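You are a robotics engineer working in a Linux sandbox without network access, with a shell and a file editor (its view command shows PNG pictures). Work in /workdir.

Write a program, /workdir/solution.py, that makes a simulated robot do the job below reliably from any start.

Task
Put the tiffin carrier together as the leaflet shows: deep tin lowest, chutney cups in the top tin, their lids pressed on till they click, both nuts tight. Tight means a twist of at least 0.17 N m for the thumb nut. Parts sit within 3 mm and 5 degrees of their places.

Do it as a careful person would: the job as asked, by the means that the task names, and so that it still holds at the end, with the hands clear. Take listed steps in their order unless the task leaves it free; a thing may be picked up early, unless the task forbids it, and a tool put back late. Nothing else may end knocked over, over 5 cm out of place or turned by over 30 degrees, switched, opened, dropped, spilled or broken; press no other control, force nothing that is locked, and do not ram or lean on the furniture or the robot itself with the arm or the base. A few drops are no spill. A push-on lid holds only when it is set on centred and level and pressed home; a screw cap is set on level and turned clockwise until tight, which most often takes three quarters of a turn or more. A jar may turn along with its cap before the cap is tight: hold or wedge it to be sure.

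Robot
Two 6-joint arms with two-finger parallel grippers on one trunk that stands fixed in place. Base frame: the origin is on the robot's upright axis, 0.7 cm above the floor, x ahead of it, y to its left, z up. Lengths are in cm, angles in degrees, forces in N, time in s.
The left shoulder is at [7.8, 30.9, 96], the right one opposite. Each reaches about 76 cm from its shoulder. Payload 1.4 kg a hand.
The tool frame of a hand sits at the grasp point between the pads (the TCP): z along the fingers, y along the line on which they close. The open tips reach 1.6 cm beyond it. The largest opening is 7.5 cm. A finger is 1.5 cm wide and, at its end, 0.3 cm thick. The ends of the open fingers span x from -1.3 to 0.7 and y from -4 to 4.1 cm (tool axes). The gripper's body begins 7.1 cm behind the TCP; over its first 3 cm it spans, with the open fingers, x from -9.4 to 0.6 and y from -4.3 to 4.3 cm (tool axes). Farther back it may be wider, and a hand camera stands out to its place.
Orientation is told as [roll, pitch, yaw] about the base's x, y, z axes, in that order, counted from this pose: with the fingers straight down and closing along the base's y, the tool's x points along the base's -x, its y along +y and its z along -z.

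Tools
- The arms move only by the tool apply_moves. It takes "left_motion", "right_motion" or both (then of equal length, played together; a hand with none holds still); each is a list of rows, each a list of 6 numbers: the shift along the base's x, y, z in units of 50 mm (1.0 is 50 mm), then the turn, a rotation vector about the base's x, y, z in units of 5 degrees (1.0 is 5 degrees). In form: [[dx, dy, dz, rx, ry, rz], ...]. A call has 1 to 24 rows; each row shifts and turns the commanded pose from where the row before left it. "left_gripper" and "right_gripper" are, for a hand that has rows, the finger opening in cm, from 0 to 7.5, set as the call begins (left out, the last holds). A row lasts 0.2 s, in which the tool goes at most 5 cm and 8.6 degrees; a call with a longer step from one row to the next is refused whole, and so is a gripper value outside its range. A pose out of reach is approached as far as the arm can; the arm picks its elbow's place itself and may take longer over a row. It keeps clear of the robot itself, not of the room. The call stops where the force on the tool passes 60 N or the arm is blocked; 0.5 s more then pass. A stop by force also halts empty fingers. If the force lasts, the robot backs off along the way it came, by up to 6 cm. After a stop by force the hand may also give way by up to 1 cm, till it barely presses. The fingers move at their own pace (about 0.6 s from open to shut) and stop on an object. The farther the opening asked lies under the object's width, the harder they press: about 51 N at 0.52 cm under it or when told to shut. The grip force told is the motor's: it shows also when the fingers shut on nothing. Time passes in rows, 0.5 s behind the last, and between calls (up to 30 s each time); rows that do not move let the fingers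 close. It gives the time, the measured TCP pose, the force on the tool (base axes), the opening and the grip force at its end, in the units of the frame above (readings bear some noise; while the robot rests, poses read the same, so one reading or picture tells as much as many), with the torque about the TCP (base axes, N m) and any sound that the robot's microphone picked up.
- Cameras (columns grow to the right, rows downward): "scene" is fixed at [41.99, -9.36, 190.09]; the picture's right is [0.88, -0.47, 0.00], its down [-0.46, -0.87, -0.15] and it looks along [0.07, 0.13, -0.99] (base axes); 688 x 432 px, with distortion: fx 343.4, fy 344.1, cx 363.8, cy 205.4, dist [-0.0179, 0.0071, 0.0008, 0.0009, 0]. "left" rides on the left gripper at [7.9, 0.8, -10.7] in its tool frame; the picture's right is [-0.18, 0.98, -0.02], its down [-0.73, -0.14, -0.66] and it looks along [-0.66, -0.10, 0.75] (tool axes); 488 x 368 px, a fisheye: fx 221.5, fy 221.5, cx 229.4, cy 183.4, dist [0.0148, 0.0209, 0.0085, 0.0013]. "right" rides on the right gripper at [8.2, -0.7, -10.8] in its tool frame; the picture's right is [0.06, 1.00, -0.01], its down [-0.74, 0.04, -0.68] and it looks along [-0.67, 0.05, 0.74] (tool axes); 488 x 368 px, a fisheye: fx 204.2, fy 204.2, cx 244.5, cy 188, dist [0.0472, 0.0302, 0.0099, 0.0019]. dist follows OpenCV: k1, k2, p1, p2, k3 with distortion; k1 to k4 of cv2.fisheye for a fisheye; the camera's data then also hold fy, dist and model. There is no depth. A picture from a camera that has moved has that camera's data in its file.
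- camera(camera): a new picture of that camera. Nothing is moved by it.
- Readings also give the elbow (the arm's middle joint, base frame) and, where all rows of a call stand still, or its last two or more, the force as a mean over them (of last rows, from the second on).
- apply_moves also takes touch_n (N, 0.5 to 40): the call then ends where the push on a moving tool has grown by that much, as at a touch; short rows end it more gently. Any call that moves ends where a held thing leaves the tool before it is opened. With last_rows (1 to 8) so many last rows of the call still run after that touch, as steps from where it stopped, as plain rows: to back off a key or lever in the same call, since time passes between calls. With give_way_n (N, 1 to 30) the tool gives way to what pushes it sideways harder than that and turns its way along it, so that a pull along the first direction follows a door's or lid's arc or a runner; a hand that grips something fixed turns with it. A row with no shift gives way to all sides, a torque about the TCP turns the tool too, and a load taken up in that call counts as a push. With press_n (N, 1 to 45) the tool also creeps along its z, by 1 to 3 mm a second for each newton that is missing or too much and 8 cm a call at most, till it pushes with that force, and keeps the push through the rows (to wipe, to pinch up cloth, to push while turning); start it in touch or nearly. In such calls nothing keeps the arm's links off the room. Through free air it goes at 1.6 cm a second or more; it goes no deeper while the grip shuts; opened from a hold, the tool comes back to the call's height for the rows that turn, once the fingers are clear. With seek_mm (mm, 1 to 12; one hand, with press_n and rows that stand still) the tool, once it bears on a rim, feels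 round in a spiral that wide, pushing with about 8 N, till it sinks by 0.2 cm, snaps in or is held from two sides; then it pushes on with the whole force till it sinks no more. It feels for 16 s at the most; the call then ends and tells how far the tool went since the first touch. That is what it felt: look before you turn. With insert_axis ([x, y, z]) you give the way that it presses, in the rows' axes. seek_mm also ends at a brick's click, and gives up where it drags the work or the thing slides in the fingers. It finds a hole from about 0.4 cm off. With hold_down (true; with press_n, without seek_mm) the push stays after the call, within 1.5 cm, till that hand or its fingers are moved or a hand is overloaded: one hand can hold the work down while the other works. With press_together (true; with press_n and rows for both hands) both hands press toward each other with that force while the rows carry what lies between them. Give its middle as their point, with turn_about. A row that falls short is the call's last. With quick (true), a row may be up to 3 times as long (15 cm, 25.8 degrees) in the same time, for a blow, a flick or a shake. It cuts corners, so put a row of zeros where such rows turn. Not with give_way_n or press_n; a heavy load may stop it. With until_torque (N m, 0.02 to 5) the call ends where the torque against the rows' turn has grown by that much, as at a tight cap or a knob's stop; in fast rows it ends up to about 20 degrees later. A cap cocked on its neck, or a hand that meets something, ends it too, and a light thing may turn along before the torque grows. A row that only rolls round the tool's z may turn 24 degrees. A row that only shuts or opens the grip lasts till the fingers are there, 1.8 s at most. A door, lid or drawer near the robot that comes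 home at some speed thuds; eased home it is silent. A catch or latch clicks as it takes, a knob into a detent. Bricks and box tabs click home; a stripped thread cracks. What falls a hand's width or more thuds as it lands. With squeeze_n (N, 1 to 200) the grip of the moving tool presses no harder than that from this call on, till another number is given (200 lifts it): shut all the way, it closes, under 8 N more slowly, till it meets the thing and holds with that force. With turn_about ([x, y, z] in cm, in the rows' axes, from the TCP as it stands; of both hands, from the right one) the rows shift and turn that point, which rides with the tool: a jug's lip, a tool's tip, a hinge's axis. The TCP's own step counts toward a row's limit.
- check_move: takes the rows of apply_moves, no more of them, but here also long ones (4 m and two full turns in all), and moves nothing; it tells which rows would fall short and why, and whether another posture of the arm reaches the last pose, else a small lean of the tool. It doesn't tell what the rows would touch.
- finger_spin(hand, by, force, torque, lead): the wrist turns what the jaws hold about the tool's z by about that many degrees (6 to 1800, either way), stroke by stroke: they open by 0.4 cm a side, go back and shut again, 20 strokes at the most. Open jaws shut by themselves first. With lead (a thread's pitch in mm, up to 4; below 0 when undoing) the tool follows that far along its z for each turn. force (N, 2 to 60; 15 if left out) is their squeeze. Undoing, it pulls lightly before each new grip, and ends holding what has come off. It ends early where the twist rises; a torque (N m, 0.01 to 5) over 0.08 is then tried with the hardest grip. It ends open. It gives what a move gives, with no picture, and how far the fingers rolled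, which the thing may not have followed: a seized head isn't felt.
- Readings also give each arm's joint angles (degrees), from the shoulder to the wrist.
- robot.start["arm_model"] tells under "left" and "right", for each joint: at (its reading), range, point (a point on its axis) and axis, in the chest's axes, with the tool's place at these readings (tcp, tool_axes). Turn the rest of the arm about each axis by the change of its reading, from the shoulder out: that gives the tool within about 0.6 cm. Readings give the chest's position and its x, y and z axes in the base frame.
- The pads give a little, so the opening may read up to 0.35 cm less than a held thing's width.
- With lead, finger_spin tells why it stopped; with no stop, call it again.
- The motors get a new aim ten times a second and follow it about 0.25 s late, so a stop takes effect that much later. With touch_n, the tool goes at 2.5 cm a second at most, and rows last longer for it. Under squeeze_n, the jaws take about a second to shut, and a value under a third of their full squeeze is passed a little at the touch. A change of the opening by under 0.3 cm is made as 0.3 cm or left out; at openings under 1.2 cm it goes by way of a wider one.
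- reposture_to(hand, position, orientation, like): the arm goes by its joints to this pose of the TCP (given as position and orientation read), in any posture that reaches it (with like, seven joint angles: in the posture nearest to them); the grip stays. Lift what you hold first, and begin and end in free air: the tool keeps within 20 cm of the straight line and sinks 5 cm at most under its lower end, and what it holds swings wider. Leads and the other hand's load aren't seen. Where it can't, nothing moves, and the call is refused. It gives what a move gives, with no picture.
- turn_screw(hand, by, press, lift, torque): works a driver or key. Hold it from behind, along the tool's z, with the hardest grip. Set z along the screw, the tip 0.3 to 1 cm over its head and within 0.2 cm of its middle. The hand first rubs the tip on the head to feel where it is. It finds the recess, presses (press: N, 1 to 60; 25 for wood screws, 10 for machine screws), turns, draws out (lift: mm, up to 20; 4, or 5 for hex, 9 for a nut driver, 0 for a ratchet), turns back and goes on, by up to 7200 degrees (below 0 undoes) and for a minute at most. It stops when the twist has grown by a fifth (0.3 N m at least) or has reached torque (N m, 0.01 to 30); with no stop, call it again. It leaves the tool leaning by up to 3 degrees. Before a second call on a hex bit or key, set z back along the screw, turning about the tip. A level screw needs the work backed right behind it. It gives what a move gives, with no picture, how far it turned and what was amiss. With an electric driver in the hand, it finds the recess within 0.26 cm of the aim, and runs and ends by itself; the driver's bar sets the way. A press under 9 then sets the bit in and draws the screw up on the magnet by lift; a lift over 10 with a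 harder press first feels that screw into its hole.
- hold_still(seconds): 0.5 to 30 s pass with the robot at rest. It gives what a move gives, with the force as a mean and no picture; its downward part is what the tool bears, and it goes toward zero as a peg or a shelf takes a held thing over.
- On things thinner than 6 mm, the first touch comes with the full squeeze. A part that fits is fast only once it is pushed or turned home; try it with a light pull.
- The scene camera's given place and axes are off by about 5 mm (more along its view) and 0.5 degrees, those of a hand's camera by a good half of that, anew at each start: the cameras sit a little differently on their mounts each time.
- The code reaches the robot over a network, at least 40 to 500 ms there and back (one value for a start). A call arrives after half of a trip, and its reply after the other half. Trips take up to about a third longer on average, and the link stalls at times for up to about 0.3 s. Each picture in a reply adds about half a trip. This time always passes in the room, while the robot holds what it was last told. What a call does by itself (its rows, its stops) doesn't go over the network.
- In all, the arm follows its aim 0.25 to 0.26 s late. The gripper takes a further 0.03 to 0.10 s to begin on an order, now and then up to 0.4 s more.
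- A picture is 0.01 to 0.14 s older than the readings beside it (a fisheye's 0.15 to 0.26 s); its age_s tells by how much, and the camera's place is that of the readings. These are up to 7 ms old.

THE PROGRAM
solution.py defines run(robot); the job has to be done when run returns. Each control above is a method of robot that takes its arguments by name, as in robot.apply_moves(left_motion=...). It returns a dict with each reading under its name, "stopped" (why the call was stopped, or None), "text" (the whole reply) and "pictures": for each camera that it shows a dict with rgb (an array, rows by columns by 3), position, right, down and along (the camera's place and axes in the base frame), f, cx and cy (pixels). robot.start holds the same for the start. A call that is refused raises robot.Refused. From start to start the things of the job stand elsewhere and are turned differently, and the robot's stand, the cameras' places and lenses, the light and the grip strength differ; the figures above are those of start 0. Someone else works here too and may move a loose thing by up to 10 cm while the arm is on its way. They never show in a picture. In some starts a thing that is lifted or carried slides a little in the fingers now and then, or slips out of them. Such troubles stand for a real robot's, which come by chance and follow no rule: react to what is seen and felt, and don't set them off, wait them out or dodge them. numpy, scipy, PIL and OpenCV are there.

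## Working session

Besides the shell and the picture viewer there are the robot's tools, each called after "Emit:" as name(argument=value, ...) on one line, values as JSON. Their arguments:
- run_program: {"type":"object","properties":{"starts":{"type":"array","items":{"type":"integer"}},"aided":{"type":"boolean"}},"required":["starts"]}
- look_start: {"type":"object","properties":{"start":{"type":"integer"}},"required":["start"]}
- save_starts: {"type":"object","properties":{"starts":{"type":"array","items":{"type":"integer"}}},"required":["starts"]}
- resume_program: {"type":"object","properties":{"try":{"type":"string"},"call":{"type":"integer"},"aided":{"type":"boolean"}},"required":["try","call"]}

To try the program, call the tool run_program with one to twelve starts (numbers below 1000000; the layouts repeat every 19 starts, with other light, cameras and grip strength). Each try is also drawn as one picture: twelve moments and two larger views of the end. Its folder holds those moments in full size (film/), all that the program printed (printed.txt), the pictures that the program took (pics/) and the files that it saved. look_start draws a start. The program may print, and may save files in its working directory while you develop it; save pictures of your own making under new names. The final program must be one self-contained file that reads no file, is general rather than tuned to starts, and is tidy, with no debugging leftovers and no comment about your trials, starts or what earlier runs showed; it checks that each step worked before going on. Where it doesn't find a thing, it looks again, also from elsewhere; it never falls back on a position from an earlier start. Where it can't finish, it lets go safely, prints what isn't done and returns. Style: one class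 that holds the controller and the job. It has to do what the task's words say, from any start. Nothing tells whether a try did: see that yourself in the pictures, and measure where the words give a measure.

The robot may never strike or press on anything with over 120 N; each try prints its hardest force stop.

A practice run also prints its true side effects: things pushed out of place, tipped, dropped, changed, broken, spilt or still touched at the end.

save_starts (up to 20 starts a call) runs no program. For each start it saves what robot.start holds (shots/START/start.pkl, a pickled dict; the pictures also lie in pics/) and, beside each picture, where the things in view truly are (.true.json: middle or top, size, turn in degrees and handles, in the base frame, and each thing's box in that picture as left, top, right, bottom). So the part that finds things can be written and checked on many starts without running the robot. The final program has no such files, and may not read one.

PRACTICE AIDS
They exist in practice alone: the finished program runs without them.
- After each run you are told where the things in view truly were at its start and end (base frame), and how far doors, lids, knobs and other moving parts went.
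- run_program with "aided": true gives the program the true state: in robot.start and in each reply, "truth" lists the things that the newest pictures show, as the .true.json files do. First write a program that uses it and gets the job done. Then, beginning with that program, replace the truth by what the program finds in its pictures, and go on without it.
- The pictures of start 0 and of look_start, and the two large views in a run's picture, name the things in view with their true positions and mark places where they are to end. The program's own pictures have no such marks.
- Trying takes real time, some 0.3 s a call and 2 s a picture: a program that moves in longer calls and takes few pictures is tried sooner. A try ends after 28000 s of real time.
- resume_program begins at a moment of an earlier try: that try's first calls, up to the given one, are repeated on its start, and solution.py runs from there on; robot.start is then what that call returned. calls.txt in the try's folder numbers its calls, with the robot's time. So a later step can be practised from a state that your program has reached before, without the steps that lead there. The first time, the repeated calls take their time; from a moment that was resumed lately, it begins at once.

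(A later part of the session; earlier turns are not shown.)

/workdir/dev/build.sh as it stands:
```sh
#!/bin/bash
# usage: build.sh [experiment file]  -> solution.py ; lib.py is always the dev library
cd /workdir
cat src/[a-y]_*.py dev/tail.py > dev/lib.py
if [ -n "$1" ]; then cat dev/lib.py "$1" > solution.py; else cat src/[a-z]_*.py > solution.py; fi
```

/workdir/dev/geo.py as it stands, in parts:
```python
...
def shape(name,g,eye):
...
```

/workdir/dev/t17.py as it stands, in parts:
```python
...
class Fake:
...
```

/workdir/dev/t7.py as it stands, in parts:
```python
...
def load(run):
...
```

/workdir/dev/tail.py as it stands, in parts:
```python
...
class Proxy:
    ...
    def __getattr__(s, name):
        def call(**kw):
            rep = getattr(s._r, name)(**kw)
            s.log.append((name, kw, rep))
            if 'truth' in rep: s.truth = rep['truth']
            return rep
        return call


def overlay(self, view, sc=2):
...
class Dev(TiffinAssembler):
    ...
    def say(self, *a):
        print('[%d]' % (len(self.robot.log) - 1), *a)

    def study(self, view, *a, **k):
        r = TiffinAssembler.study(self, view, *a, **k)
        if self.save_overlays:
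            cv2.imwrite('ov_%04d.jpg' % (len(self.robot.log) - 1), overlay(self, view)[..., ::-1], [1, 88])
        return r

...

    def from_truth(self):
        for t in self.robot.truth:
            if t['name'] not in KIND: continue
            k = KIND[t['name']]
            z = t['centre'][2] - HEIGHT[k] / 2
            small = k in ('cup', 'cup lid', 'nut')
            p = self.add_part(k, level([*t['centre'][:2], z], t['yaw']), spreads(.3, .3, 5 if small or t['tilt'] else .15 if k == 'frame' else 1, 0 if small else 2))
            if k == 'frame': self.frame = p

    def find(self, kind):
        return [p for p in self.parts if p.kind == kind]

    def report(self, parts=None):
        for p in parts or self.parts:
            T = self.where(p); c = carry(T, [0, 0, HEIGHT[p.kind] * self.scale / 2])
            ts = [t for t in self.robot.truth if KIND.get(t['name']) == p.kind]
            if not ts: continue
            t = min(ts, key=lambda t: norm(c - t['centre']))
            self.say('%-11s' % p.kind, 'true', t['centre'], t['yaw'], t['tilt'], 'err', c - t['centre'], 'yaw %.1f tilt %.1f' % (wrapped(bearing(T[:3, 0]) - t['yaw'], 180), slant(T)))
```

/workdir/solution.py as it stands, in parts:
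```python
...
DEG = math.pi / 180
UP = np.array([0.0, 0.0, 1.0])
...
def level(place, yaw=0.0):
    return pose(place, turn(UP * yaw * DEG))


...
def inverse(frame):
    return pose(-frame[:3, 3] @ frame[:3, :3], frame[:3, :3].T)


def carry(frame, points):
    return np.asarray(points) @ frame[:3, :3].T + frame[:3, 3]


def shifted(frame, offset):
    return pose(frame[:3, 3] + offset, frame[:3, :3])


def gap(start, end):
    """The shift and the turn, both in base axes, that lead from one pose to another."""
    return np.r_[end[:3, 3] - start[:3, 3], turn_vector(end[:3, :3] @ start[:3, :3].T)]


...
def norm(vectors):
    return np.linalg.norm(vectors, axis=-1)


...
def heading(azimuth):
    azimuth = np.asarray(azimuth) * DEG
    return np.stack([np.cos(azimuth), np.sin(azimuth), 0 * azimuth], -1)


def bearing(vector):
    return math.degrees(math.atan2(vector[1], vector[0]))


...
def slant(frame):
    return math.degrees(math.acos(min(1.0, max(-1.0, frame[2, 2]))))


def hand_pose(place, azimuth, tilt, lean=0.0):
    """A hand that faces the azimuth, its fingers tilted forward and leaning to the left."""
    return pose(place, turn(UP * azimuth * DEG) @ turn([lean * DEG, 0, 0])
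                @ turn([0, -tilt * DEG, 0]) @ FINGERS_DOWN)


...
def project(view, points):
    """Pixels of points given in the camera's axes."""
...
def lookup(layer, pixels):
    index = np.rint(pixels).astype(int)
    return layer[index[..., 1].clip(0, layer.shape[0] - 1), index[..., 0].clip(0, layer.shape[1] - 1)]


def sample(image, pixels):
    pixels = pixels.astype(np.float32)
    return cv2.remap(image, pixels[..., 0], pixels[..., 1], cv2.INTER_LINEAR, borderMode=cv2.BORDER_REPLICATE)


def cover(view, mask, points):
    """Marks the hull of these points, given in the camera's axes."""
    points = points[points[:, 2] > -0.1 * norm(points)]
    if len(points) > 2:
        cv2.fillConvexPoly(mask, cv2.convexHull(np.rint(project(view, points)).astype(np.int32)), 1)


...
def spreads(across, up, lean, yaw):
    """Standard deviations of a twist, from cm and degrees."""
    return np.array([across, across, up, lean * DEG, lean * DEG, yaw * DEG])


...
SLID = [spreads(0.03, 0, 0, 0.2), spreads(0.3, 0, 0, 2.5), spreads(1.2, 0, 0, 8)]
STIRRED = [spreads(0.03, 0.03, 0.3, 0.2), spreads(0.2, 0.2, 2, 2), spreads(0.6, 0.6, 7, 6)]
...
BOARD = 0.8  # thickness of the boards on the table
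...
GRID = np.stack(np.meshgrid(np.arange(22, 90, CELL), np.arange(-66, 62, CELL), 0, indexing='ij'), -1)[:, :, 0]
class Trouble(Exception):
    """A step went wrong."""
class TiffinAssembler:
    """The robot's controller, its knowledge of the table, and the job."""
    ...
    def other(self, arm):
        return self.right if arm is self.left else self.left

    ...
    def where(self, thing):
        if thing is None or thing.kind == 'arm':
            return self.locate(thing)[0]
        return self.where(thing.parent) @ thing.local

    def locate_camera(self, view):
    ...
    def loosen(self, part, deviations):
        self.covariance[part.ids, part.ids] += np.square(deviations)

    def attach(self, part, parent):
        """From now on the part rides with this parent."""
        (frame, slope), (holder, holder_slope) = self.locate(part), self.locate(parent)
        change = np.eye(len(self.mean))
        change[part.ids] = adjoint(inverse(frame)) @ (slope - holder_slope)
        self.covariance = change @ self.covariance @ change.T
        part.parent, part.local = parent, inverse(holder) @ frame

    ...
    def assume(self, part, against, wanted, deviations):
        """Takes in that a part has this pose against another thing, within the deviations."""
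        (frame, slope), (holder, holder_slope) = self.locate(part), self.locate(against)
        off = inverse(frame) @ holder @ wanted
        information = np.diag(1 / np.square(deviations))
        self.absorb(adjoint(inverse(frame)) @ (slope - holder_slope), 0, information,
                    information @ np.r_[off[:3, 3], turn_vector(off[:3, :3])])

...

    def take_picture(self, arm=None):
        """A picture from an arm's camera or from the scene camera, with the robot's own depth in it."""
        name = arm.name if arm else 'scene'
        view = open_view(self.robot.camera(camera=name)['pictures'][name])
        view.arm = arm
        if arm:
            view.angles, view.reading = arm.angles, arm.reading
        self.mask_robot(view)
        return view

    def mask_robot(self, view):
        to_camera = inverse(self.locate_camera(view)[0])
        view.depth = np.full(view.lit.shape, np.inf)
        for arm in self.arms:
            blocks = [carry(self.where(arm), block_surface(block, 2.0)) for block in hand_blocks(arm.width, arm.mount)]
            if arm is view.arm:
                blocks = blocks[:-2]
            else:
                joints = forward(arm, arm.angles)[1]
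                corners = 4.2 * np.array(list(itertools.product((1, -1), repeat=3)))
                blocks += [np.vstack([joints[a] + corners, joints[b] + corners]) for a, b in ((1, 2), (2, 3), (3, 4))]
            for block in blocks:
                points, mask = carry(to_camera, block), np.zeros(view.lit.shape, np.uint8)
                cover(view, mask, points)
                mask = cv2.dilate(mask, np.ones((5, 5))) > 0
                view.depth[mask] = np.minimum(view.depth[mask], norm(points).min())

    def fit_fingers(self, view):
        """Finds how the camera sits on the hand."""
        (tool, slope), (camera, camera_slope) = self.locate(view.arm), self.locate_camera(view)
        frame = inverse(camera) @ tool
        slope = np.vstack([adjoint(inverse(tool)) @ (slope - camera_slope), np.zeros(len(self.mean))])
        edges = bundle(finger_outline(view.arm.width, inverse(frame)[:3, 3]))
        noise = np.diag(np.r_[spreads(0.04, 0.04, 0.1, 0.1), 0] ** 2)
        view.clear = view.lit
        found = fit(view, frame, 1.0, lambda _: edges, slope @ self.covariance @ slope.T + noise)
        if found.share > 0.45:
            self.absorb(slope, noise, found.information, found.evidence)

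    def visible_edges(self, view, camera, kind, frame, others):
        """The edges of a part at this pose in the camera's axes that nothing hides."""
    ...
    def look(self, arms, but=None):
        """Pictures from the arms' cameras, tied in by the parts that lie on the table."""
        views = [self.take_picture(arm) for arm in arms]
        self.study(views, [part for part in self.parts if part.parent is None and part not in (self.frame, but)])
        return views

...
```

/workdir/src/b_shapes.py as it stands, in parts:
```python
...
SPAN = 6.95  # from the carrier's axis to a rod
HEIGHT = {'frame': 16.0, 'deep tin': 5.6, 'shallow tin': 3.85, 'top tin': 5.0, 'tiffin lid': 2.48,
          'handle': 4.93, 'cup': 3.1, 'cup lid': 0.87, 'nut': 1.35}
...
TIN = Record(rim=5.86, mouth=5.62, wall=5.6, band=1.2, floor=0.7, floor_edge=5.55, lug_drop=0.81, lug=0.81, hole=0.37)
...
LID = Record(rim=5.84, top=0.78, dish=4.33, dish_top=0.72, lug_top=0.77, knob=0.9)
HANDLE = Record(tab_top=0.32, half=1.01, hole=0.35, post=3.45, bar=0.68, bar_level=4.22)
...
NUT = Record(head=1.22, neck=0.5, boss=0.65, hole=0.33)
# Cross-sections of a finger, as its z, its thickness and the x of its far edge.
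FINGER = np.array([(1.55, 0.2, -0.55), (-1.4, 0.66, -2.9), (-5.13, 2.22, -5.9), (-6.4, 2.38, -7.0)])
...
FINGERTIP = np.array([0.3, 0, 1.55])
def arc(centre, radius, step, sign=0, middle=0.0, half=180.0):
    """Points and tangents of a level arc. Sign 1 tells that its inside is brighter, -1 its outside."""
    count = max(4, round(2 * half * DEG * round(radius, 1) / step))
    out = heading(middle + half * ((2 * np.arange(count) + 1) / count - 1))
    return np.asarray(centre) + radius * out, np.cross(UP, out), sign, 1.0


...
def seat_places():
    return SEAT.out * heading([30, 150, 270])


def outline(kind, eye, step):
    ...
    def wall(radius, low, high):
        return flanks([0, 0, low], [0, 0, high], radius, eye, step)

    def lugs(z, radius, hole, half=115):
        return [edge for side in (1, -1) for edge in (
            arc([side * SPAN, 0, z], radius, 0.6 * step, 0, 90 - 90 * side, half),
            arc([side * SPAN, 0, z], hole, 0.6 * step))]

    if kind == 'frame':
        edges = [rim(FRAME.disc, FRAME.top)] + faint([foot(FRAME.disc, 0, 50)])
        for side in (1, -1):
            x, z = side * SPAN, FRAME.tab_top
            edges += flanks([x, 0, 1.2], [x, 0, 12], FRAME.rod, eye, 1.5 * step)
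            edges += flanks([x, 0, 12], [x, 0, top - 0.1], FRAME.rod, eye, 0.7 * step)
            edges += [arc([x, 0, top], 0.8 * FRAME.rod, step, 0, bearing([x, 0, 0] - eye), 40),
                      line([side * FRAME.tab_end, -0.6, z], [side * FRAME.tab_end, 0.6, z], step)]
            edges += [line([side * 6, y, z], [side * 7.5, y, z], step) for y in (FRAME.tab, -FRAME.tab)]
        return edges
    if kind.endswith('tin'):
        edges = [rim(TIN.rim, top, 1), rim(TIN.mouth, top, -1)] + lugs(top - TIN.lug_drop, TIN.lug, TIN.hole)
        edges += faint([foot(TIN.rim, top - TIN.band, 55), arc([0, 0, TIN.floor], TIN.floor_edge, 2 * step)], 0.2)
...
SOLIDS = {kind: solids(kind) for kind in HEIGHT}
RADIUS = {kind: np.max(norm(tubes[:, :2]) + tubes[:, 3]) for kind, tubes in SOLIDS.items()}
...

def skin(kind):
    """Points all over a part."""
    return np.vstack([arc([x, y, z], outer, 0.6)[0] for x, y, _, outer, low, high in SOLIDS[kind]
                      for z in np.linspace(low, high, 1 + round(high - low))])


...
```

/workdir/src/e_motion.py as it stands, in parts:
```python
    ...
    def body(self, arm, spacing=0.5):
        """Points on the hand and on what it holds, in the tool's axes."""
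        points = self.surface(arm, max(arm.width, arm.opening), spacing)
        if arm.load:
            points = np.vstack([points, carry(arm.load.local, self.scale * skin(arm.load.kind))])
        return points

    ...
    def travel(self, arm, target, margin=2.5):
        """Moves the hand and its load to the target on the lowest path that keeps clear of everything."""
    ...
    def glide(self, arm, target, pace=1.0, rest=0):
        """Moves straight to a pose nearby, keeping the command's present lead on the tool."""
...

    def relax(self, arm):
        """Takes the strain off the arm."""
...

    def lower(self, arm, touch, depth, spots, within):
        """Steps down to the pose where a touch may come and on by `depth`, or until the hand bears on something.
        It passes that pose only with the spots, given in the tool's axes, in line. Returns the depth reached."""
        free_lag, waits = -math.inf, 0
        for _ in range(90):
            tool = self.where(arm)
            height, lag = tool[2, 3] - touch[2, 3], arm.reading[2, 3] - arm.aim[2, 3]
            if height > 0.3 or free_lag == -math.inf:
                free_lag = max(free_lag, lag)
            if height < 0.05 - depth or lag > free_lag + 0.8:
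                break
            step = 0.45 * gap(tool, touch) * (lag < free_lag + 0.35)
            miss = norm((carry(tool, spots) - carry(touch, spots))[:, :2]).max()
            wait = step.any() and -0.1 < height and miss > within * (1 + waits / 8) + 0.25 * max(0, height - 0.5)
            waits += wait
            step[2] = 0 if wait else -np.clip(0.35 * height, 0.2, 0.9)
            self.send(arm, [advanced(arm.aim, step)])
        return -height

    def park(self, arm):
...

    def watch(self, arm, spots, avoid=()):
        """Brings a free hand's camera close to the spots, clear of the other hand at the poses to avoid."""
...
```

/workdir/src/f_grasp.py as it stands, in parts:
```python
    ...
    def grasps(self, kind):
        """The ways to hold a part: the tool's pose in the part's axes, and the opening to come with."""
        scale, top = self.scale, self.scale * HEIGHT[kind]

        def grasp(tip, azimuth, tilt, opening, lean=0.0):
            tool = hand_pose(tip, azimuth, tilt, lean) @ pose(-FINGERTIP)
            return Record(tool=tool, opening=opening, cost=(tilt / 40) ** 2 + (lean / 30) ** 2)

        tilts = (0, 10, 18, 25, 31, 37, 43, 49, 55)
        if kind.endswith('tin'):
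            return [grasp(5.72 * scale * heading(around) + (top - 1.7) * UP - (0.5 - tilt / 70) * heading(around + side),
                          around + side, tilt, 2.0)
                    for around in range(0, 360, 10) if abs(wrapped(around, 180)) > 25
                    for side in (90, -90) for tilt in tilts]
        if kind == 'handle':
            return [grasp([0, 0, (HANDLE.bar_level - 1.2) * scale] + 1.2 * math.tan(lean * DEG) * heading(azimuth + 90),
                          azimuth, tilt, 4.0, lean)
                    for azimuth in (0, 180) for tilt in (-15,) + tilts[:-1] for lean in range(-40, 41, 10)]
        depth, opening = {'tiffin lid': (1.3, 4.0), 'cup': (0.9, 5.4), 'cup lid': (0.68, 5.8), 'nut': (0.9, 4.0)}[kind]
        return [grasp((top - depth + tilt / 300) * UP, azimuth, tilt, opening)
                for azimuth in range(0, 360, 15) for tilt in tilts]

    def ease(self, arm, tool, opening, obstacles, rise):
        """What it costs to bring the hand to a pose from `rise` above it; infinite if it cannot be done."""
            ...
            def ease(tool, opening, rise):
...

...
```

View /workdir/v/a.png

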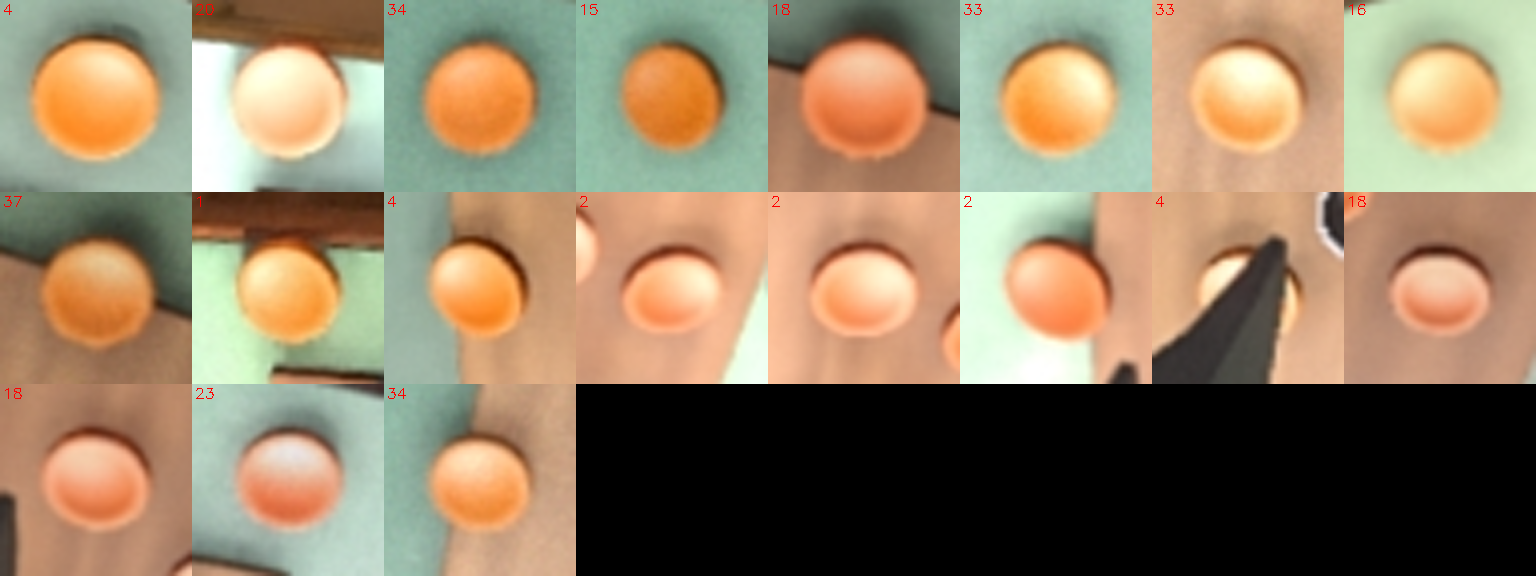

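```bash
cd /workdir; git init -q 2>/dev/null; rm -f src/f_job.py; cat > src/g_survey.py <<'E'
    # ------------------------------------------------------------ surveying

    def survey_views(self):
        """Pictures of the whole table, from above and from several places of each hand."""
        for arm in self.arms:
            self.set_fingers(arm, 7.5)
            self.park(arm)
        views = [self.take_picture()]
        for arm in self.arms:
            side = -arm.mirror
            for x, y, azimuth, tilt in ((36, 38, 10, 5), (54, 28, 0, 20), (50, 6, -25, 20), (38, 12, -15, 5)):
                self.travel(arm, hand_pose([x, side * y, self.table + 24], side * azimuth, tilt))
                views.append(self.take_picture(arm))
                self.fit_fingers(views[-1])
            self.park(arm)
        return views

    def map_ground(self, views):
        """Tells the boards from the bare table by their colour: wood is redder, the table greener."""
        self.table = self.where(self.frame)[2, 3]
        votes, weights = np.zeros((2, *GRID.shape[:2]))
        for view in views:
            to_camera, covered = inverse(self.locate_camera(view)[0]), np.zeros(view.lit.shape, np.uint8)
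            for part in self.parts:
                for piece in SOLIDS[part.kind]:
                    cover(view, covered, carry(to_camera @ self.where(part), 1.05 * self.scale * skin([piece])))
            points = carry(to_camera, GRID + (self.table + BOARD / 2) * UP)
            pixels = project(view, points)
            red, green, _ = np.moveaxis(sample(view.smooth, pixels), -1, 0)
            weight = lookup(view.lit & np.isinf(view.depth) & (covered == 0), pixels) * (points[..., 2] > 0)
            weight = weight * (view.focal[0] / norm(points)) ** 3
            votes += weight * np.clip(25 * (red - green) / (red + green + 20), -1, 1)
            weights += weight
        self.wood = votes / (weights + 1)

E
cat > src/h_handle.py <<'E'
    # ------------------------------------------------------------ picking up and putting down

    def rest_level(self, part):
        """Takes a part that seems nearly level to be so; one that leans on a board's edge leans more."""
        place = self.where(part)
        if slant(place) < (2.5 if RADIUS[part.kind] > 5 else 6):
            self.assume(part, None, level(place[:3, 3], bearing(place[:3, 0])), spreads(9, 9, 0.3, 90))

    def approach(self, part, goals, rise):
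        """Brings a hand over a part and looks at it there, anew if it has been moved. Returns the plan."""
        for _ in range(4):
            self.rest_level(part)
            place = self.where(part)
            plan = self.choose_grasp(part, place, goals, rise)
            if plan is None:
                return None
            self.park(self.other(plan.arm))
            self.set_fingers(plan.arm, plan.grasp.opening)
            self.travel(plan.arm, shifted(place @ plan.grasp.tool, 6 * UP))
            if not self.follow(part, self.look([plan.arm], but=part), SLID if part is self.frame else STIRRED):
                self.find_again(part)
            elif norm(gap(place, self.where(part)) * [1, 1, 1, 8, 8, 8]) < 1.2:
                return plan
        raise Trouble(f'the {part.kind} is not where it seemed to be')

    def pick(self, part, plan):
        """Takes up the part under the hand, and finds how it sits in the fingers."""
        arm, tool = plan.arm, plan.grasp.tool
        self.lower(arm, shifted(self.where(part) @ tool, 3 * UP), 0, [FINGERTIP], 0.5)
        self.follow(part, self.look([arm], but=part), SLID[:2] if part is self.frame else STIRRED[:2])
        self.rest_level(part)
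        self.lower(arm, shifted(self.where(part) @ tool, 1.2 * UP), 0, [FINGERTIP], 0.25)
        if self.lower(arm, self.where(part) @ tool, 0, [FINGERTIP], 0.15) < -0.45:
            raise Trouble(f'the fingers do not get down around the {part.kind}')
        width, squeeze = GRIPS[part.kind]
        self.set_fingers(arm, 0, squeeze)
        if abs(arm.width - width * self.scale) > 0.2 + 0.12 * width:
            raise Trouble(f'the fingers missed the {part.kind}')
        part.home = self.where(part)
        self.attach(part, arm)
        arm.load = part
        self.glide(arm, shifted(self.where(arm), 4 * UP), rest=1)
        self.loosen(part, spreads(0.15, 0.1, 1.5, 2))
        self.check_load(arm, self.look([arm]))

    def check_load(self, arm, views):
        if not self.follow(arm.load, views, STIRRED):
            raise Trouble(f'the {arm.load.kind} is not seen in the {arm.name} hand')

    def holding_pose(self, arm, place, above=0.0):
        """The tool's pose that puts the load at or above a place."""
        return shifted(place @ inverse(arm.load.local), above * UP)

    def choose_goal(self, arm, goals, rise):
        """The goal that suits the load best as it now sits in the fingers."""
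        obstacles = self.obstacles([arm.load])
        costs = [self.ease(arm, self.holding_pose(arm, goal), arm.width + 1.0, obstacles, rise) for goal in goals]
        return goals[np.argmin(costs)] if min(costs) < math.inf else None

    def release(self, arm, parent):
        """Lets go of the load where it rests, and draws the fingers up from it."""
        part = arm.load
        self.relax(arm)
        self.attach(part, parent)
        arm.load = None
        self.set_fingers(arm, min(7.5, arm.width + 1.2))
        self.glide(arm, shifted(self.where(arm), 3.5 * UP), 0.6, rest=1)
        self.loosen(part, spreads(0.12, 0.25, 1.5, 1))

    def set_down(self, arm, place):
        """Puts the load on the table or on a board."""
        part = arm.load
        self.travel(arm, self.holding_pose(arm, place, 4))
        self.check_load(arm, self.look([arm]))
        self.lower(arm, self.holding_pose(arm, place), 1.5, [part.local[:3, 3]], 0.3)
        self.release(arm, None)
        self.follow(part, self.look([arm], but=part), STIRRED)
        self.rest_level(part)

    # ------------------------------------------------------------ fitting parts on

    def check_carrier(self, views):
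        if not self.follow(self.frame, views, SLID):
            raise Trouble('the carrier is not where it was')

    def check_both(self, arm):
        """Looks at the load and at the carrier with both hands' cameras."""
        views = self.look([arm, self.other(arm)])
        self.check_load(arm, views)
        self.check_carrier(views)

    def seat_error(self, part, seat):
        """How far the part's worst point is from its seat on the carrier: sideways and upward."""
        marks = self.scale * MARKS[part.kind]
        errors = carry(inverse(self.where(self.frame)) @ self.where(part), marks) - carry(seat, marks)
        return norm(errors[:, :2]).max(), errors[:, 2].max()

    def insert(self, arm, seat, entry, hover, within):
        """Lowers the load toward its seat on the carrier, through the opening that it meets `entry` above it.
        Where it lands on the opening's edge it is lifted, looked at again and tried anew."""
        part = arm.load

        def above(height):
            return self.holding_pose(arm, self.where(self.frame) @ seat, height)

        def spots():
            return carry(part.local, self.scale * MARKS[part.kind])

        self.travel(arm, above(hover))
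        self.watch(self.other(arm), carry(above(entry), spots()), [above(hover), above(entry), above(0)])
        self.check_both(arm)
        for attempt in range(10):
            self.lower(arm, above(entry + 1.1), 0, spots(), 0.2)
            self.check_both(arm)
            aside = 0.04 * math.sqrt(max(0, attempt - 1)) * heading(137.5 * attempt)
            self.lower(arm, shifted(above(entry), aside), 1.3, spots(), within)
            self.check_both(arm)
            across, up = self.seat_error(part, seat)
            if across < 0.3 and up < max(0.5 * entry, entry - 0.6):
                break
            self.glide(arm, shifted(self.where(arm), (entry + 2.4 - up) * UP), 0.5)
        else:
            raise Trouble(f'the {part.kind} does not go into its place')
        if entry > 1.5:
            self.lower(arm, above(0), 1.2, spots(), 0.3)

E
python3 - <<'E'
def sub(path, old, new, count=1):
    s=open(path).read()
    assert s.count(old)>=1, (path, old)
    open(path,'w').write(s.replace(old,new) if count==0 else s.replace(old,new,count))
B='/workdir/src/b_shapes.py'
sub(B,'''def skin(kind):
    """Points all over a part."""
    return np.vstack([arc([x, y, z], outer, 0.6)[0] for x, y, _, outer, low, high in SOLIDS[kind]''','''def skin(tubes):
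    """Points all over the tubes."""
    return np.vstack([arc([x, y, z], outer, 0.6)[0] for x, y, _, outer, low, high in tubes''')
sub(B,"# Cross-sections of a finger","""# The points by which a part is lined up: the holes for the rods, or else its middle.
MARKS = {kind: np.array([[SPAN, 0, z], [-SPAN, 0, z]]) for kind, z in (
    *((tin, HEIGHT[tin] - TIN.lug_drop) for tin in TINS), ('tiffin lid', LID.lug_top), ('handle', HANDLE.tab_top))}
MARKS.update({kind: np.zeros((1, 3)) for kind in ('cup', 'cup lid', 'nut')})
# How wide a part is where it is held, and how hard it is squeezed.
GRIPS = {**dict.fromkeys(TINS, (0.27, 200)), 'frame': (0.5, 200), 'tiffin lid': (1.9, 200), 'handle': (1.3, 200),
         'cup': (3.8, 14), 'cup lid': (4.2, 14), 'nut': (2.4, 25)}
# Cross-sections of a finger""")
sub(B,"HEIGHT = {","TINS = ('deep tin', 'shallow tin', 'top tin')\nHEIGHT = {")
sub(B,"kind.endswith('tin')","kind in TINS",0)
M='/workdir/src/e_motion.py'
sub(M,"skin(arm.load.kind)","skin(SOLIDS[arm.load.kind])")
sub(M,"0.25 * max(0, height - 0.5)","0.1 * max(0, height - 0.5)")
G='/workdir/src/f_grasp.py'
sub(G,"kind.endswith('tin')","kind in TINS",0)
sub(G,"""        if kind == 'handle':
""","""        if kind == 'frame':
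            return [grasp(scale * np.array([x, 0, 12.5]) + 0.7 * heading(azimuth), azimuth, tilt, 3.5)
                    for x in (SPAN, -SPAN) for azimuth in (-110, -90, -70, 70, 90, 110) for tilt in tilts[3:]]
        if kind == 'handle':
""")
T='/workdir/dev/tail.py'
s=open(T).read()
i=s.index("    def study(self"); j=s.index("    def from_truth")
s=s[:i]+'''    def take_picture(self, arm=None):
        v = TiffinAssembler.take_picture(self, arm); v.i = len(self.robot.log) - 1; v.fits = {}
        self.flush(); self.pending = getattr(self, 'pending', []) + [v]
        return v

    def flush(self, keep=12):
        p = getattr(self, 'pending', [])
        while len(p) > keep:
            v = p.pop(0)
            if self.save_overlays: cv2.imwrite('ov_%04d.jpg' % v.i, overlay(self, v)[..., ::-1], [1, 85])

    def match(self, view, part):
        f = TiffinAssembler.match(self, view, part)
        if hasattr(view, 'fits'):
            o = view.fits.get(part.key)
            if not o or (f and f.share > o.share): view.fits[part.key] = f
        return f

    def study(self, views, parts):
        r = TiffinAssembler.study(self, views, parts); self.shares = getattr(self, 'shares', []) + [round(float(r), 2)]
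        return r

    def follow(self, part, views, slacks):
        self.shares = []; a = self.where(part); r = TiffinAssembler.follow(self, part, views, slacks); e = gap(a, self.where(part))
        self.say('    follow', part.kind, self.shares, 'moved', e[:3], (e[3:] / DEG).round(1), '' if r else 'FAILED')
        return r

    def lower(self, arm, touch, depth, spots, within):
        n = len(self.robot.log); r = TiffinAssembler.lower(self, arm, touch, depth, spots, within)
        self.say('    lower %.2f of %.2f in %d calls' % (r, depth, len(self.robot.log) - n), 'miss', (carry(self.where(arm), spots) - carry(touch, spots))[:, :2].ravel(), 'lag', gap(arm.aim, arm.reading)[:3])
        return r

    def seat_error(self, part, seat):
        r = TiffinAssembler.seat_error(self, part, seat); self.say('  seat error', part.kind, np.array(r), 'z/s %.2f' % ((inverse(self.where(self.frame)) @ self.where(part))[2, 3] / self.scale)); self.report([part, self.frame]); return r

    def set_fingers(self, arm, opening, *a, **k):
        TiffinAssembler.set_fingers(self, arm, opening, *a, **k)
        if opening == 0: self.say('  shut', arm.width, arm.grip)

    def choose_grasp(self, part, *a, **k):
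        t = time.time(); p = TiffinAssembler.choose_grasp(self, part, *a, **k)
        self.say('plan', part.kind, p and '%s cost %.1f tilt %d' % (p.arm.name, p.cost, 180 - slant(p.grasp.tool)), '%.1fs' % (time.time() - t)); return p

'''+s[j:]
s=s.replace("""            s.log.append((name, kw, rep))
""","""            s.log.append((name, kw, rep))
            odd = [l for l in rep['text'].split('\\n') if not l.startswith(('left', 'right', 'chest', 'time_s', 'truth'))] if name != 'camera' else []
            if odd or rep.get('stopped'): print('[%d]  !!' % (len(s.log) - 1), rep.get('stopped'), ' | '.join(odd)[:400])
""")
s=s.replace("        print('[%d]' % (len(self.robot.log) - 1), *a)","        print('[%d]' % (len(self.robot.log) - 1), *a)")
s+='''

def main(robot, body):
    """prints go to out.txt, only a short tail is shown"""
    import io, contextlib
    r = Proxy(robot); buf = io.StringIO(); t = time.time()
    with contextlib.redirect_stdout(buf):
        d = Dev(r)
        try: body(d)
        except Exception: traceback.print_exc(file=buf)
        d.flush(0); d.say('real %.0f s, cpu %.0f s' % (time.time() - t, time.process_time()))
    open('out.txt', 'w').write(buf.getvalue()); print(buf.getvalue()[-400:])
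    pickle.dump(r.log, open('log.pkl', 'wb'))
'''
open(T,'w').write(s)
E
cat > dev/x7.py <<'E'


def start(d):
    d.from_truth(); d.table = d.where(d.frame)[2, 3]
    for a in d.arms: d.fit_fingers(d.take_picture(a))
    views = d.survey_views()
    d.study(views, d.parts); d.study(views, d.parts); d.map_ground(views); d.report(); d.say('scale', d.scale)
    cv2.imwrite('wood.png', (128 + 127 * d.wood[::-1, ::-1]).astype(np.uint8))


def fetch(d, part, seats, rise):
    plan = d.approach(part, [d.where(d.frame) @ s for s in seats], rise)
    d.pick(part, plan); d.report([part])
    goal = d.choose_goal(plan.arm, [d.where(d.frame) @ s for s in seats], rise)
    return plan.arm, inverse(d.where(d.frame)) @ goal


def thread(d, kind, z):
    part = d.find(kind)[0]; s = d.scale
    arm, seat = fetch(d, part, [level([0, 0, z * s], y) for y in (0, 180)], 17.5 - z)
    d.insert(arm, seat, (16 - z - MARKS[kind][0, 2] + .2) * s, (16 - z) * s + 2.2, .07)
    d.seat_error(part, seat)
    d.release(arm, d.frame); d.check_carrier(d.look(d.arms)); d.seat_error(part, seat)
    return part.local[2, 3] / d.scale


def body(d):
    start(d)
    if d.where(d.frame)[0, 3] > 58:
        goal = shifted(d.where(d.frame), [9, 0, 0]); plan = d.approach(d.frame, [goal], 4); d.pick(d.frame, plan); d.report([d.frame])
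        d.set_down(plan.arm, goal); d.report([d.frame]); d.park(plan.arm); return
    z = .95
    for kind in TINS: z = thread(d, kind, z) + HEIGHT[kind] - .35
    top = d.find('top tin')[0]; s = d.scale
    for place, cup in zip(seat_places(), d.find('cup')):
        arm, seat = fetch(d, cup, [top.local @ level(s * (place + TIN.floor * UP), y) for y in range(0, 360, 15)], 6.5)
        d.insert(arm, seat, .42, 6.3, .08)
        d.release(arm, d.frame); d.check_carrier(d.look(d.arms)); d.seat_error(cup, seat)
    for cup, lid in zip(d.find('cup'), d.find('cup lid')):
        arm, seat = fetch(d, lid, [level(carry(cup.local, s * (HEIGHT['cup'] - .6) * UP), y) for y in range(0, 360, 15)], 4)
        try: d.insert(arm, seat, .6 + .7, 3.8, .08)
        except Trouble as e: d.say(e)
        d.release(arm, d.frame); d.check_carrier(d.look(d.arms)); d.seat_error(lid, seat)
        break


def run(robot):
    main(robot, body)
E
dev/build.sh dev/x7.py; python3 -m pyflakes solution.py 2>/dev/null | head; python3 -c "
import pickle;s=pickle.load(open('shots/0/start.pkl','rb'));print(s['arm_model']['left']['axis'][0])"; cd dev; python3 -c "
from t17 import *
d=Dev(Fake(0)); print(d.left.mirror, d.right.mirror)"
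```

```text
[0.0, 0.0, -1.0]
-1.0 1.0
```

```bash
cd /workdir; sed -i "s/s \* (HEIGHT\['cup'\] - .6) \* UP/s * (HEIGHT['cup'] + .2) * UP/; s/d.insert(arm, seat, .6 + .7, 3.8, .08)/d.insert(arm, seat, 0, 3.0, .08)/" dev/x7.py; dev/build.sh dev/x7.py
```

```text
(no output)
```

Emit:
run_program(starts=[2,5,15,12], aided=true)

```text
start 2: the program ran to its end; ended at 219 s after 233 calls; force stops 0; side effects: tf flat is still touched; picture: runs/010_start2/film.png
truly, at the start (base frame, cm): tiffin frame middle [48.5, -3.9, 82.1], turned -106.0 degrees; deep tiffin tin middle [45.0, 34.0, 77.4], turned 138.0 degrees; shallow tiffin tin middle [43.4, 12.7, 76.5], turned -38.0 degrees; top tiffin tin middle [61.0, 12.0, 77.1], turned -52.0 degrees; tiffin lid middle [60.6, 28.0, 75.8], turned -50.0 degrees; tiffin handle middle [57.4, -28.3, 77.1], turned 81.0 degrees; chutney cup middle [34.1, -33.3, 76.1], turned 169.0 degrees; chutney cup middle [37.8, -17.8, 76.1], turned 15.0 degrees; chutney cup middle [35.6, -4.2, 75.4], turned -35.0 degrees; cup lid middle [49.9, -21.7, 75.0], turned -66.0 degrees; cup lid middle [47.3, -27.6, 75.0], turned 152.0 degrees; cup lid middle [42.9, -39.7, 74.7], turned 69.0 degrees; thumb nut middle [32.0, -44.0, 74.4], turned 172.0 degrees; thumb nut middle [33.3, -25.1, 74.5], turned -139.0 degrees; cup board middle [47.7, -27.9, 74.1], turned -97.0 degrees; tin board middle [54.4, 20.6, 74.1], turned -97.0 degrees
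truly, at the end (base frame, cm): tiffin frame middle [48.4, -3.9, 82.1], turned -106.0 degrees; deep tiffin tin middle [48.4, -4.0, 77.7], turned 74.0 degrees; shallow tiffin tin middle [41.1, 6.8, 95.8], turned 7.0 degrees; top tiffin tin middle [61.0, 12.0, 77.1], turned -52.0 degrees; tiffin lid middle [60.6, 28.0, 75.8], turned -50.0 degrees; tiffin handle middle [57.4, -28.3, 77.1], turned 81.0 degrees; chutney cup middle [34.1, -33.3, 76.1], turned 169.0 degrees; chutney cup middle [37.8, -17.8, 76.1], turned 15.0 degrees; chutney cup middle [35.6, -4.2, 75.4], turned -35.0 degrees; cup lid middle [49.9, -21.7, 75.0], turned -66.0 degrees; cup lid middle [47.3, -27.6, 75.0], turned 152.0 degrees; cup lid middle [42.9, -39.7, 74.7], turned 69.0 degrees; thumb nut middle [32.0, -44.0, 74.4], turned 172.0 degrees; thumb nut middle [33.3, -25.1, 74.5], turned -139.0 degrees; tin board middle [54.4, 20.6, 74.1], turned -97.0 degrees; cup board middle [47.7, -27.9, 74.1], turned -97.0 degrees
^^^^^^
  File "solution.py", line 961, in travel
    self.send(arm, [self.reading_for(arm, step) for step in path])
    ~~~~~~~~~^^^^^^^^^^^^^^^^^^^^^^^^^^^^^^^^^^^^^^^^^^^^^^^^^^^^^
  File "solution.py", line 870, in send
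    raise Trouble(f'the {arm.name} arm was stopped: {reply["stopped"] or "out of reach"}')
<run_path>.Trouble: the left arm was stopped: out of reach
[233] real 232 s, cpu 17 s

start 5: the program ran to its end; ended at 130 s after 106 calls; force stops 1, the hardest at 93 N; side effects: tf deep is still touched; picture: runs/010_start5/film.png
truly, at the start (base frame, cm): tiffin frame middle [50.9, -5.3, 80.8], turned -85.0 degrees; deep tiffin tin middle [45.5, 28.9, 76.6], turned 175.0 degrees; shallow tiffin tin middle [42.5, 15.6, 75.8], turned 143.0 degrees; top tiffin tin middle [60.2, 13.9, 76.3], turned -49.0 degrees; tiffin lid middle [62.5, 29.1, 75.1], turned 5.0 degrees; tiffin handle middle [57.9, -26.9, 76.3], turned -77.0 degrees; chutney cup middle [32.2, -32.8, 74.6], turned -106.0 degrees; chutney cup middle [57.4, -38.1, 75.4], turned 67.0 degrees; chutney cup middle [52.3, -32.0, 75.4], turned -172.0 degrees; cup lid middle [38.7, -2.9, 73.5], turned 145.0 degrees; cup lid middle [44.5, -26.3, 74.3], turned -177.0 degrees; cup lid middle [46.0, -19.3, 74.3], turned -164.0 degrees; thumb nut middle [37.1, -26.9, 74.6], turned 99.0 degrees; thumb nut middle [38.4, -44.2, 73.8], turned -164.0 degrees; tin board middle [53.1, 22.1, 73.5], turned -94.0 degrees; cup board middle [49.1, -26.8, 73.5], turned -94.0 degrees
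truly, at the end (base frame, cm): tiffin frame middle [49.1, -4.0, 80.8], turned -83.0 degrees; deep tiffin tin middle [49.0, -3.9, 77.0], turned 97.0 degrees; shallow tiffin tin middle [42.5, 15.6, 75.8], turned 143.0 degrees; top tiffin tin middle [60.2, 13.9, 76.3], turned -49.0 degrees; tiffin lid middle [62.5, 29.1, 75.1], turned 5.0 degrees; tiffin handle middle [57.9, -26.9, 76.3], turned -77.0 degrees; chutney cup middle [32.2, -32.8, 74.6], turned -106.0 degrees; chutney cup middle [57.4, -38.1, 75.4], turned 67.0 degrees; chutney cup middle [52.3, -32.0, 75.4], turned -172.0 degrees; cup lid middle [38.7, -2.9, 73.5], turned 145.0 degrees; cup lid middle [44.5, -26.3, 74.3], turned -177.0 degrees; cup lid middle [46.0, -19.3, 74.3], turned -164.0 degrees; thumb nut middle [37.1, -26.9, 74.6], turned 99.0 degrees; thumb nut middle [38.4, -44.2, 73.8], turned -164.0 degrees; cup board middle [49.1, -26.8, 73.5], turned -94.0 degrees; tin board middle [53.1, 22.1, 73.5], turned -94.0 degrees
~~~~^^^^^^^^^^^^^^^^^^^^^^^^^^^^^^^^
  File "solution.py", line 870, in send
    raise Trouble(f'the {arm.name} arm was stopped: {reply["stopped"] or "out of reach"}')
<run_path>.Trouble: the left arm was stopped: stopped in row 1 (left hand): the force on the tool passed its limit at 93 N (the readings are from after the stop); the commanded pose is now the measured one
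[106] real 125 s, cpu 9 s

start 15: the program ran to its end; ended at 45 s after 29 calls; force stops 0; side effects: none; picture: runs/010_start15/film.png
truly, at the start (base frame, cm): tiffin frame middle [50.8, -9.0, 81.8], turned -90.0 degrees; deep tiffin tin middle [45.5, 10.5, 77.5], turned -17.0 degrees; shallow tiffin tin middle [54.5, 31.9, 76.5], turned -2.0 degrees; top tiffin tin middle [62.3, 6.5, 77.2], turned -58.0 degrees; tiffin lid middle [71.4, 26.5, 75.7], turned -96.0 degrees; tiffin handle middle [54.5, -35.7, 77.2], turned 78.0 degrees; chutney cup middle [32.3, -22.6, 76.0], turned 151.0 degrees; chutney cup middle [41.2, -10.7, 75.5], turned -129.0 degrees; chutney cup middle [35.6, -33.0, 76.3], turned -77.0 degrees; cup lid middle [27.8, -45.7, 74.4], turned 5.0 degrees; cup lid middle [45.4, -30.2, 75.2], turned 145.0 degrees; cup lid middle [39.3, -41.9, 75.2], turned -175.0 degrees; thumb nut middle [50.6, -29.4, 75.4], turned 60.0 degrees; thumb nut middle [51.3, -22.7, 75.4], turned 64.0 degrees; cup board middle [45.3, -32.4, 74.4], turned -103.0 degrees; tin board middle [56.8, 15.3, 74.4], turned -103.0 degrees
truly, at the end (base frame, cm): tiffin frame middle [50.8, -9.0, 81.8], turned -90.0 degrees; deep tiffin tin middle [45.5, 10.5, 77.5], turned -17.0 degrees; shallow tiffin tin middle [54.5, 31.9, 76.5], turned -2.0 degrees; top tiffin tin middle [62.3, 6.5, 77.2], turned -58.0 degrees; tiffin lid middle [71.4, 26.5, 75.7], turned -96.0 degrees; tiffin handle middle [54.5, -35.7, 77.2], turned 78.0 degrees; chutney cup middle [32.3, -22.6, 76.0], turned 151.0 degrees; chutney cup middle [41.2, -10.7, 75.5], turned -129.0 degrees; chutney cup middle [35.6, -33.0, 76.3], turned -77.0 degrees; cup lid middle [27.8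, -45.7, 74.4], turned 5.0 degrees; cup lid middle [45.4, -30.2, 75.2], turned 145.0 degrees; cup lid middle [39.3, -41.9, 75.2], turned -175.0 degrees; thumb nut middle [50.6, -29.4, 75.4], turned 60.0 degrees; thumb nut middle [51.3, -22.7, 75.4], turned 64.0 degrees; tin board middle [56.8, 15.3, 74.4], turned -103.0 degrees; cup board middle [45.3, -32.4, 74.4], turned -103.0 degrees
 in (0, 180)], 17.5 - z)
                ~~~~~^^^^^^^^^^^^^^^^^^^^^^^^^^^^^^^^^^^^^^^^^^^^^^^^^^^^^^^^^^^^^^^^
  File "solution.py", line 1377, in fetch
    plan = d.approach(part, [d.where(d.frame) @ s for s in seats], rise)
  File "solution.py", line 1141, in approach
    self.find_again(part)
    ^^^^^^^^^^^^^^^
AttributeError: 'Dev' object has no attribute 'find_again'
[29] real 38 s, cpu 6 s

start 12: the program ran to its end; ended at 88 s after 74 calls; force stops 0; side effects: none; picture: runs/010_start12/film.png
truly, at the start (base frame, cm): tiffin frame middle [59.7, 4.0, 81.7], turned -81.0 degrees; deep tiffin tin middle [54.5, 20.6, 77.2], turned -123.0 degrees; shallow tiffin tin middle [53.4, 34.4, 76.4], turned 167.0 degrees; top tiffin tin middle [68.4, 19.8, 77.0], turned -51.0 degrees; tiffin lid middle [70.0, 34.4, 75.7], turned -51.0 degrees; tiffin handle middle [66.3, -23.1, 77.0], turned 82.0 degrees; chutney cup middle [38.6, -20.2, 75.2], turned 49.0 degrees; chutney cup middle [50.2, -30.2, 76.1], turned 61.0 degrees; chutney cup middle [41.4, -9.8, 75.2], turned 81.0 degrees; cup lid middle [48.6, 4.0, 74.1], turned -79.0 degrees; cup lid middle [52.7, -18.6, 75.0], turned -36.0 degrees; cup lid middle [40.2, -29.0, 74.6], turned -66.0 degrees; thumb nut middle [53.3, -33.7, 74.6], turned -25.0 degrees; thumb nut middle [61.7, -17.3, 75.2],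 turned 136.0 degrees
truly, at the end (base frame, cm): tiffin frame middle [68.8, 3.8, 81.7], turned -81.0 degrees; deep tiffin tin middle [54.5, 20.6, 77.2], turned -123.0 degrees; shallow tiffin tin middle [53.4, 34.4, 76.4], turned 167.0 degrees; top tiffin tin middle [68.4, 19.8, 77.0], turned -51.0 degrees; tiffin lid middle [70.0, 34.4, 75.7], turned -51.0 degrees; tiffin handle middle [66.3, -23.1, 77.0], turned 82.0 degrees; chutney cup middle [38.6, -20.2, 75.2], turned 49.0 degrees; chutney cup middle [50.2, -30.2, 76.1], turned 61.0 degrees; chutney cup middle [41.4, -9.8, 75.2], turned 81.0 degrees; cup lid middle [48.6, 4.0, 74.1], turned -79.0 degrees; cup lid middle [52.7, -18.6, 75.0], turned -36.0 degrees; cup lid middle [40.2, -29.0, 74.6], turned -66.0 degrees; thumb nut middle [53.3, -33.7, 74.6], turned -25.0 degrees; thumb nut middle [61.7, -17.3, 75.2], turned 136.0 degrees
2] -81.0 5 err [0.04 0.   0.08] yaw -0.3 tilt 4.8
[51]     follow frame [0.73] moved [ 0.03 -0.01 -0.03] [-0.1 -0.   0.1] 
[68]     lower 0.12 of 1.50 in 17 calls miss [ 0.52 -0.17] lag [-0.72  0.41 -1.03]
[72]     follow frame [0.69, 0.7, 0.7] moved [-0.12 -0.03  0.06] [0.1 0.7 0.1] 
[72] frame       true [68.8, 3.8, 81.7] -81.0 0 err [ 0.11  0.08 -0.13] yaw -0.3 tilt 0.1
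[74] real 76 s, cpu 6 s
```

```bash
cd /workdir/runs; cut -c1-190 010_start5/out.txt | grep -v '^ ' | tail -n +15; echo; cut -c1-190 010_start15/out.txt | grep -v '^ '
```

```text
[25] scale 0.9599334183950822
[25] plan deep tin left cost 2.0 tilt 30 1.0s
[29]     follow deep tin [0.58, 0.58, 0.59] moved [-0.   -0.01 -0.01] [-0.1  0.3  0.2] 
[37]     lower -0.01 of 0.00 in 8 calls miss [ 0.08 -0.08] lag [ 0.15 -0.02  0.44]
[38]     follow deep tin [0.52, 0.52] moved [-0.01  0.02 -0.03] [-0.2  0.1  0.2] 
[44]     lower 0.11 of 0.00 in 6 calls miss [0.08 0.02] lag [0.22 0.07 0.35]
[48]     lower -0.02 of 0.00 in 4 calls miss [ 0.02 -0.  ] lag [ 0.12 -0.01  0.32]
[49]   shut 0.31 51.5
[51]     follow deep tin [0.4, 0.4, 0.41] moved [-0.2  -0.2   0.01] [-0.3  0.2  1.7] 
[51] deep tin    true [44.8, 29.0, 79.8] 176.0 1 err [-0.1  -0.13  0.  ] yaw 0.8 tilt 1.7
[56]     follow deep tin [0.51, 0.52, 0.53] moved [ 0.06 -0.07  0.  ] [-0.1 -0.2 -1. ] 
[56]     follow frame [0.72] moved [0.   0.01 0.  ] [-0.  0. -0.] 
[65]     lower -0.02 of 0.00 in 9 calls miss [-0.01 -0.04 -0.02 -0.04] lag [-0.32  0.26 -0.73]
[67]     follow deep tin [0.28, 0.58, 0.59] moved [ 0.13 -0.03 -0.27] [-0.1 -0.1 -0.1] 
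[67]     follow frame [0.71, 0.71, 0.71] moved [-0.01  0.    0.  ] [-0.   0.  -0.1] 
[86]     lower 1.25 of 1.30 in 19 calls miss [-0.05 -0.   -0.05 -0.  ] lag [-0.28  0.36 -0.21]
[88]     follow deep tin [0.47, 0.52, 0.52] moved [ 0.07 -0.08  0.23] [-0.2 -0.2  0.1] 
[88]     follow frame [0.64, 0.64, 0.64] moved [0.   0.01 0.  ] [-0.   0.   0.1] 
[88]   seat error deep tin [0.08 8.99] z/s 10.30
[88] deep tin    true [50.8, -5.4, 85.7] 96.0 0 err [ 0.09  0.1  -0.03] yaw -0.8 tilt 0.1
[88] frame       true [50.9, -5.3, 80.8] -84.0 0 err [ 0.01  0.06 -0.03] yaw -0.8 tilt 0.1
[106]  !! stopped in row 1 (left hand): the force on the tool passed its limit at 93 N (the readings are from after the stop); the commanded pose is now the measured one stops so far: 1, the
Traceback (most recent call last):
<run_path>.Trouble: the left arm was stopped: stopped in row 1 (left hand): the force on the tool passed its limit at 93 N (the readings are from after the stop); the commanded pose is now t
[106] real 125 s, cpu 9 s

[25] frame       true [50.8, -9.0, 81.8] -90.0 0 err [ 0.09 -0.01 -0.04] yaw -0.6 tilt 0.2
[25] deep tin    true [45.5, 10.5, 77.5] -17.0 0 err [ 0.08  0.09 -0.07] yaw 0.4 tilt 0.4
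[25] shallow tin true [54.5, 31.9, 76.5] -2.0 7 err [ 0.16  0.09 -0.04] yaw 0.3 tilt 5.5
[25] top tin     true [62.3, 6.5, 77.2] -58.0 0 err [-0.02  0.14  0.06] yaw 0.1 tilt 0.2
[25] tiffin lid  true [71.4, 26.5, 75.7] -96.0 6 err [ 0.11  0.07 -0.13] yaw -0.1 tilt 5.5
[25] handle      true [54.5, -35.7, 77.2] 78.0 0 err [-0.04 -0.06 -0.05] yaw 0.7 tilt 0.7
[25] cup         true [32.3, -22.6, 76.0] 151.0 19 err [-0.4   0.02  0.05] yaw 0.5 tilt 11.0
[25] cup         true [41.2, -10.7, 75.5] -129.0 0 err [0.   0.11 0.09] yaw -0.0 tilt 0.3
[25] cup         true [35.6, -33.0, 76.3] -77.0 0 err [-0.    0.06  0.08] yaw -0.0 tilt 0.1
[25] cup lid     true [27.8, -45.7, 74.4] 5.0 0 err [-0.09 -0.03  0.04] yaw -0.0 tilt 3.7
[25] cup lid     true [45.4, -30.2, 75.2] 145.0 0 err [ 0.06  0.01 -0.15] yaw -0.0 tilt 1.5
[25] cup lid     true [39.3, -41.9, 75.2] -175.0 0 err [ 0.03 -0.09 -0.17] yaw 0.0 tilt 2.1
[25] nut         true [50.6, -29.4, 75.4] 60.0 0 err [ 0.08  0.02 -0.11] yaw 0.0 tilt 3.7
[25] nut         true [51.3, -22.7, 75.4] 64.0 0 err [ 0.09 -0.03 -0.07] yaw -0.0 tilt 3.8
[25] scale 0.9784772312747122
[25] plan deep tin right cost 2.2 tilt 37 1.7s
[29]     follow deep tin [0.26, 0.27, 0.27] moved [0. 0. 0.] [0. 0. 0.] FAILED
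Traceback (most recent call last):
AttributeError: 'Dev' object has no attribute 'find_again'
[29] real 38 s, cpu 6 s
```

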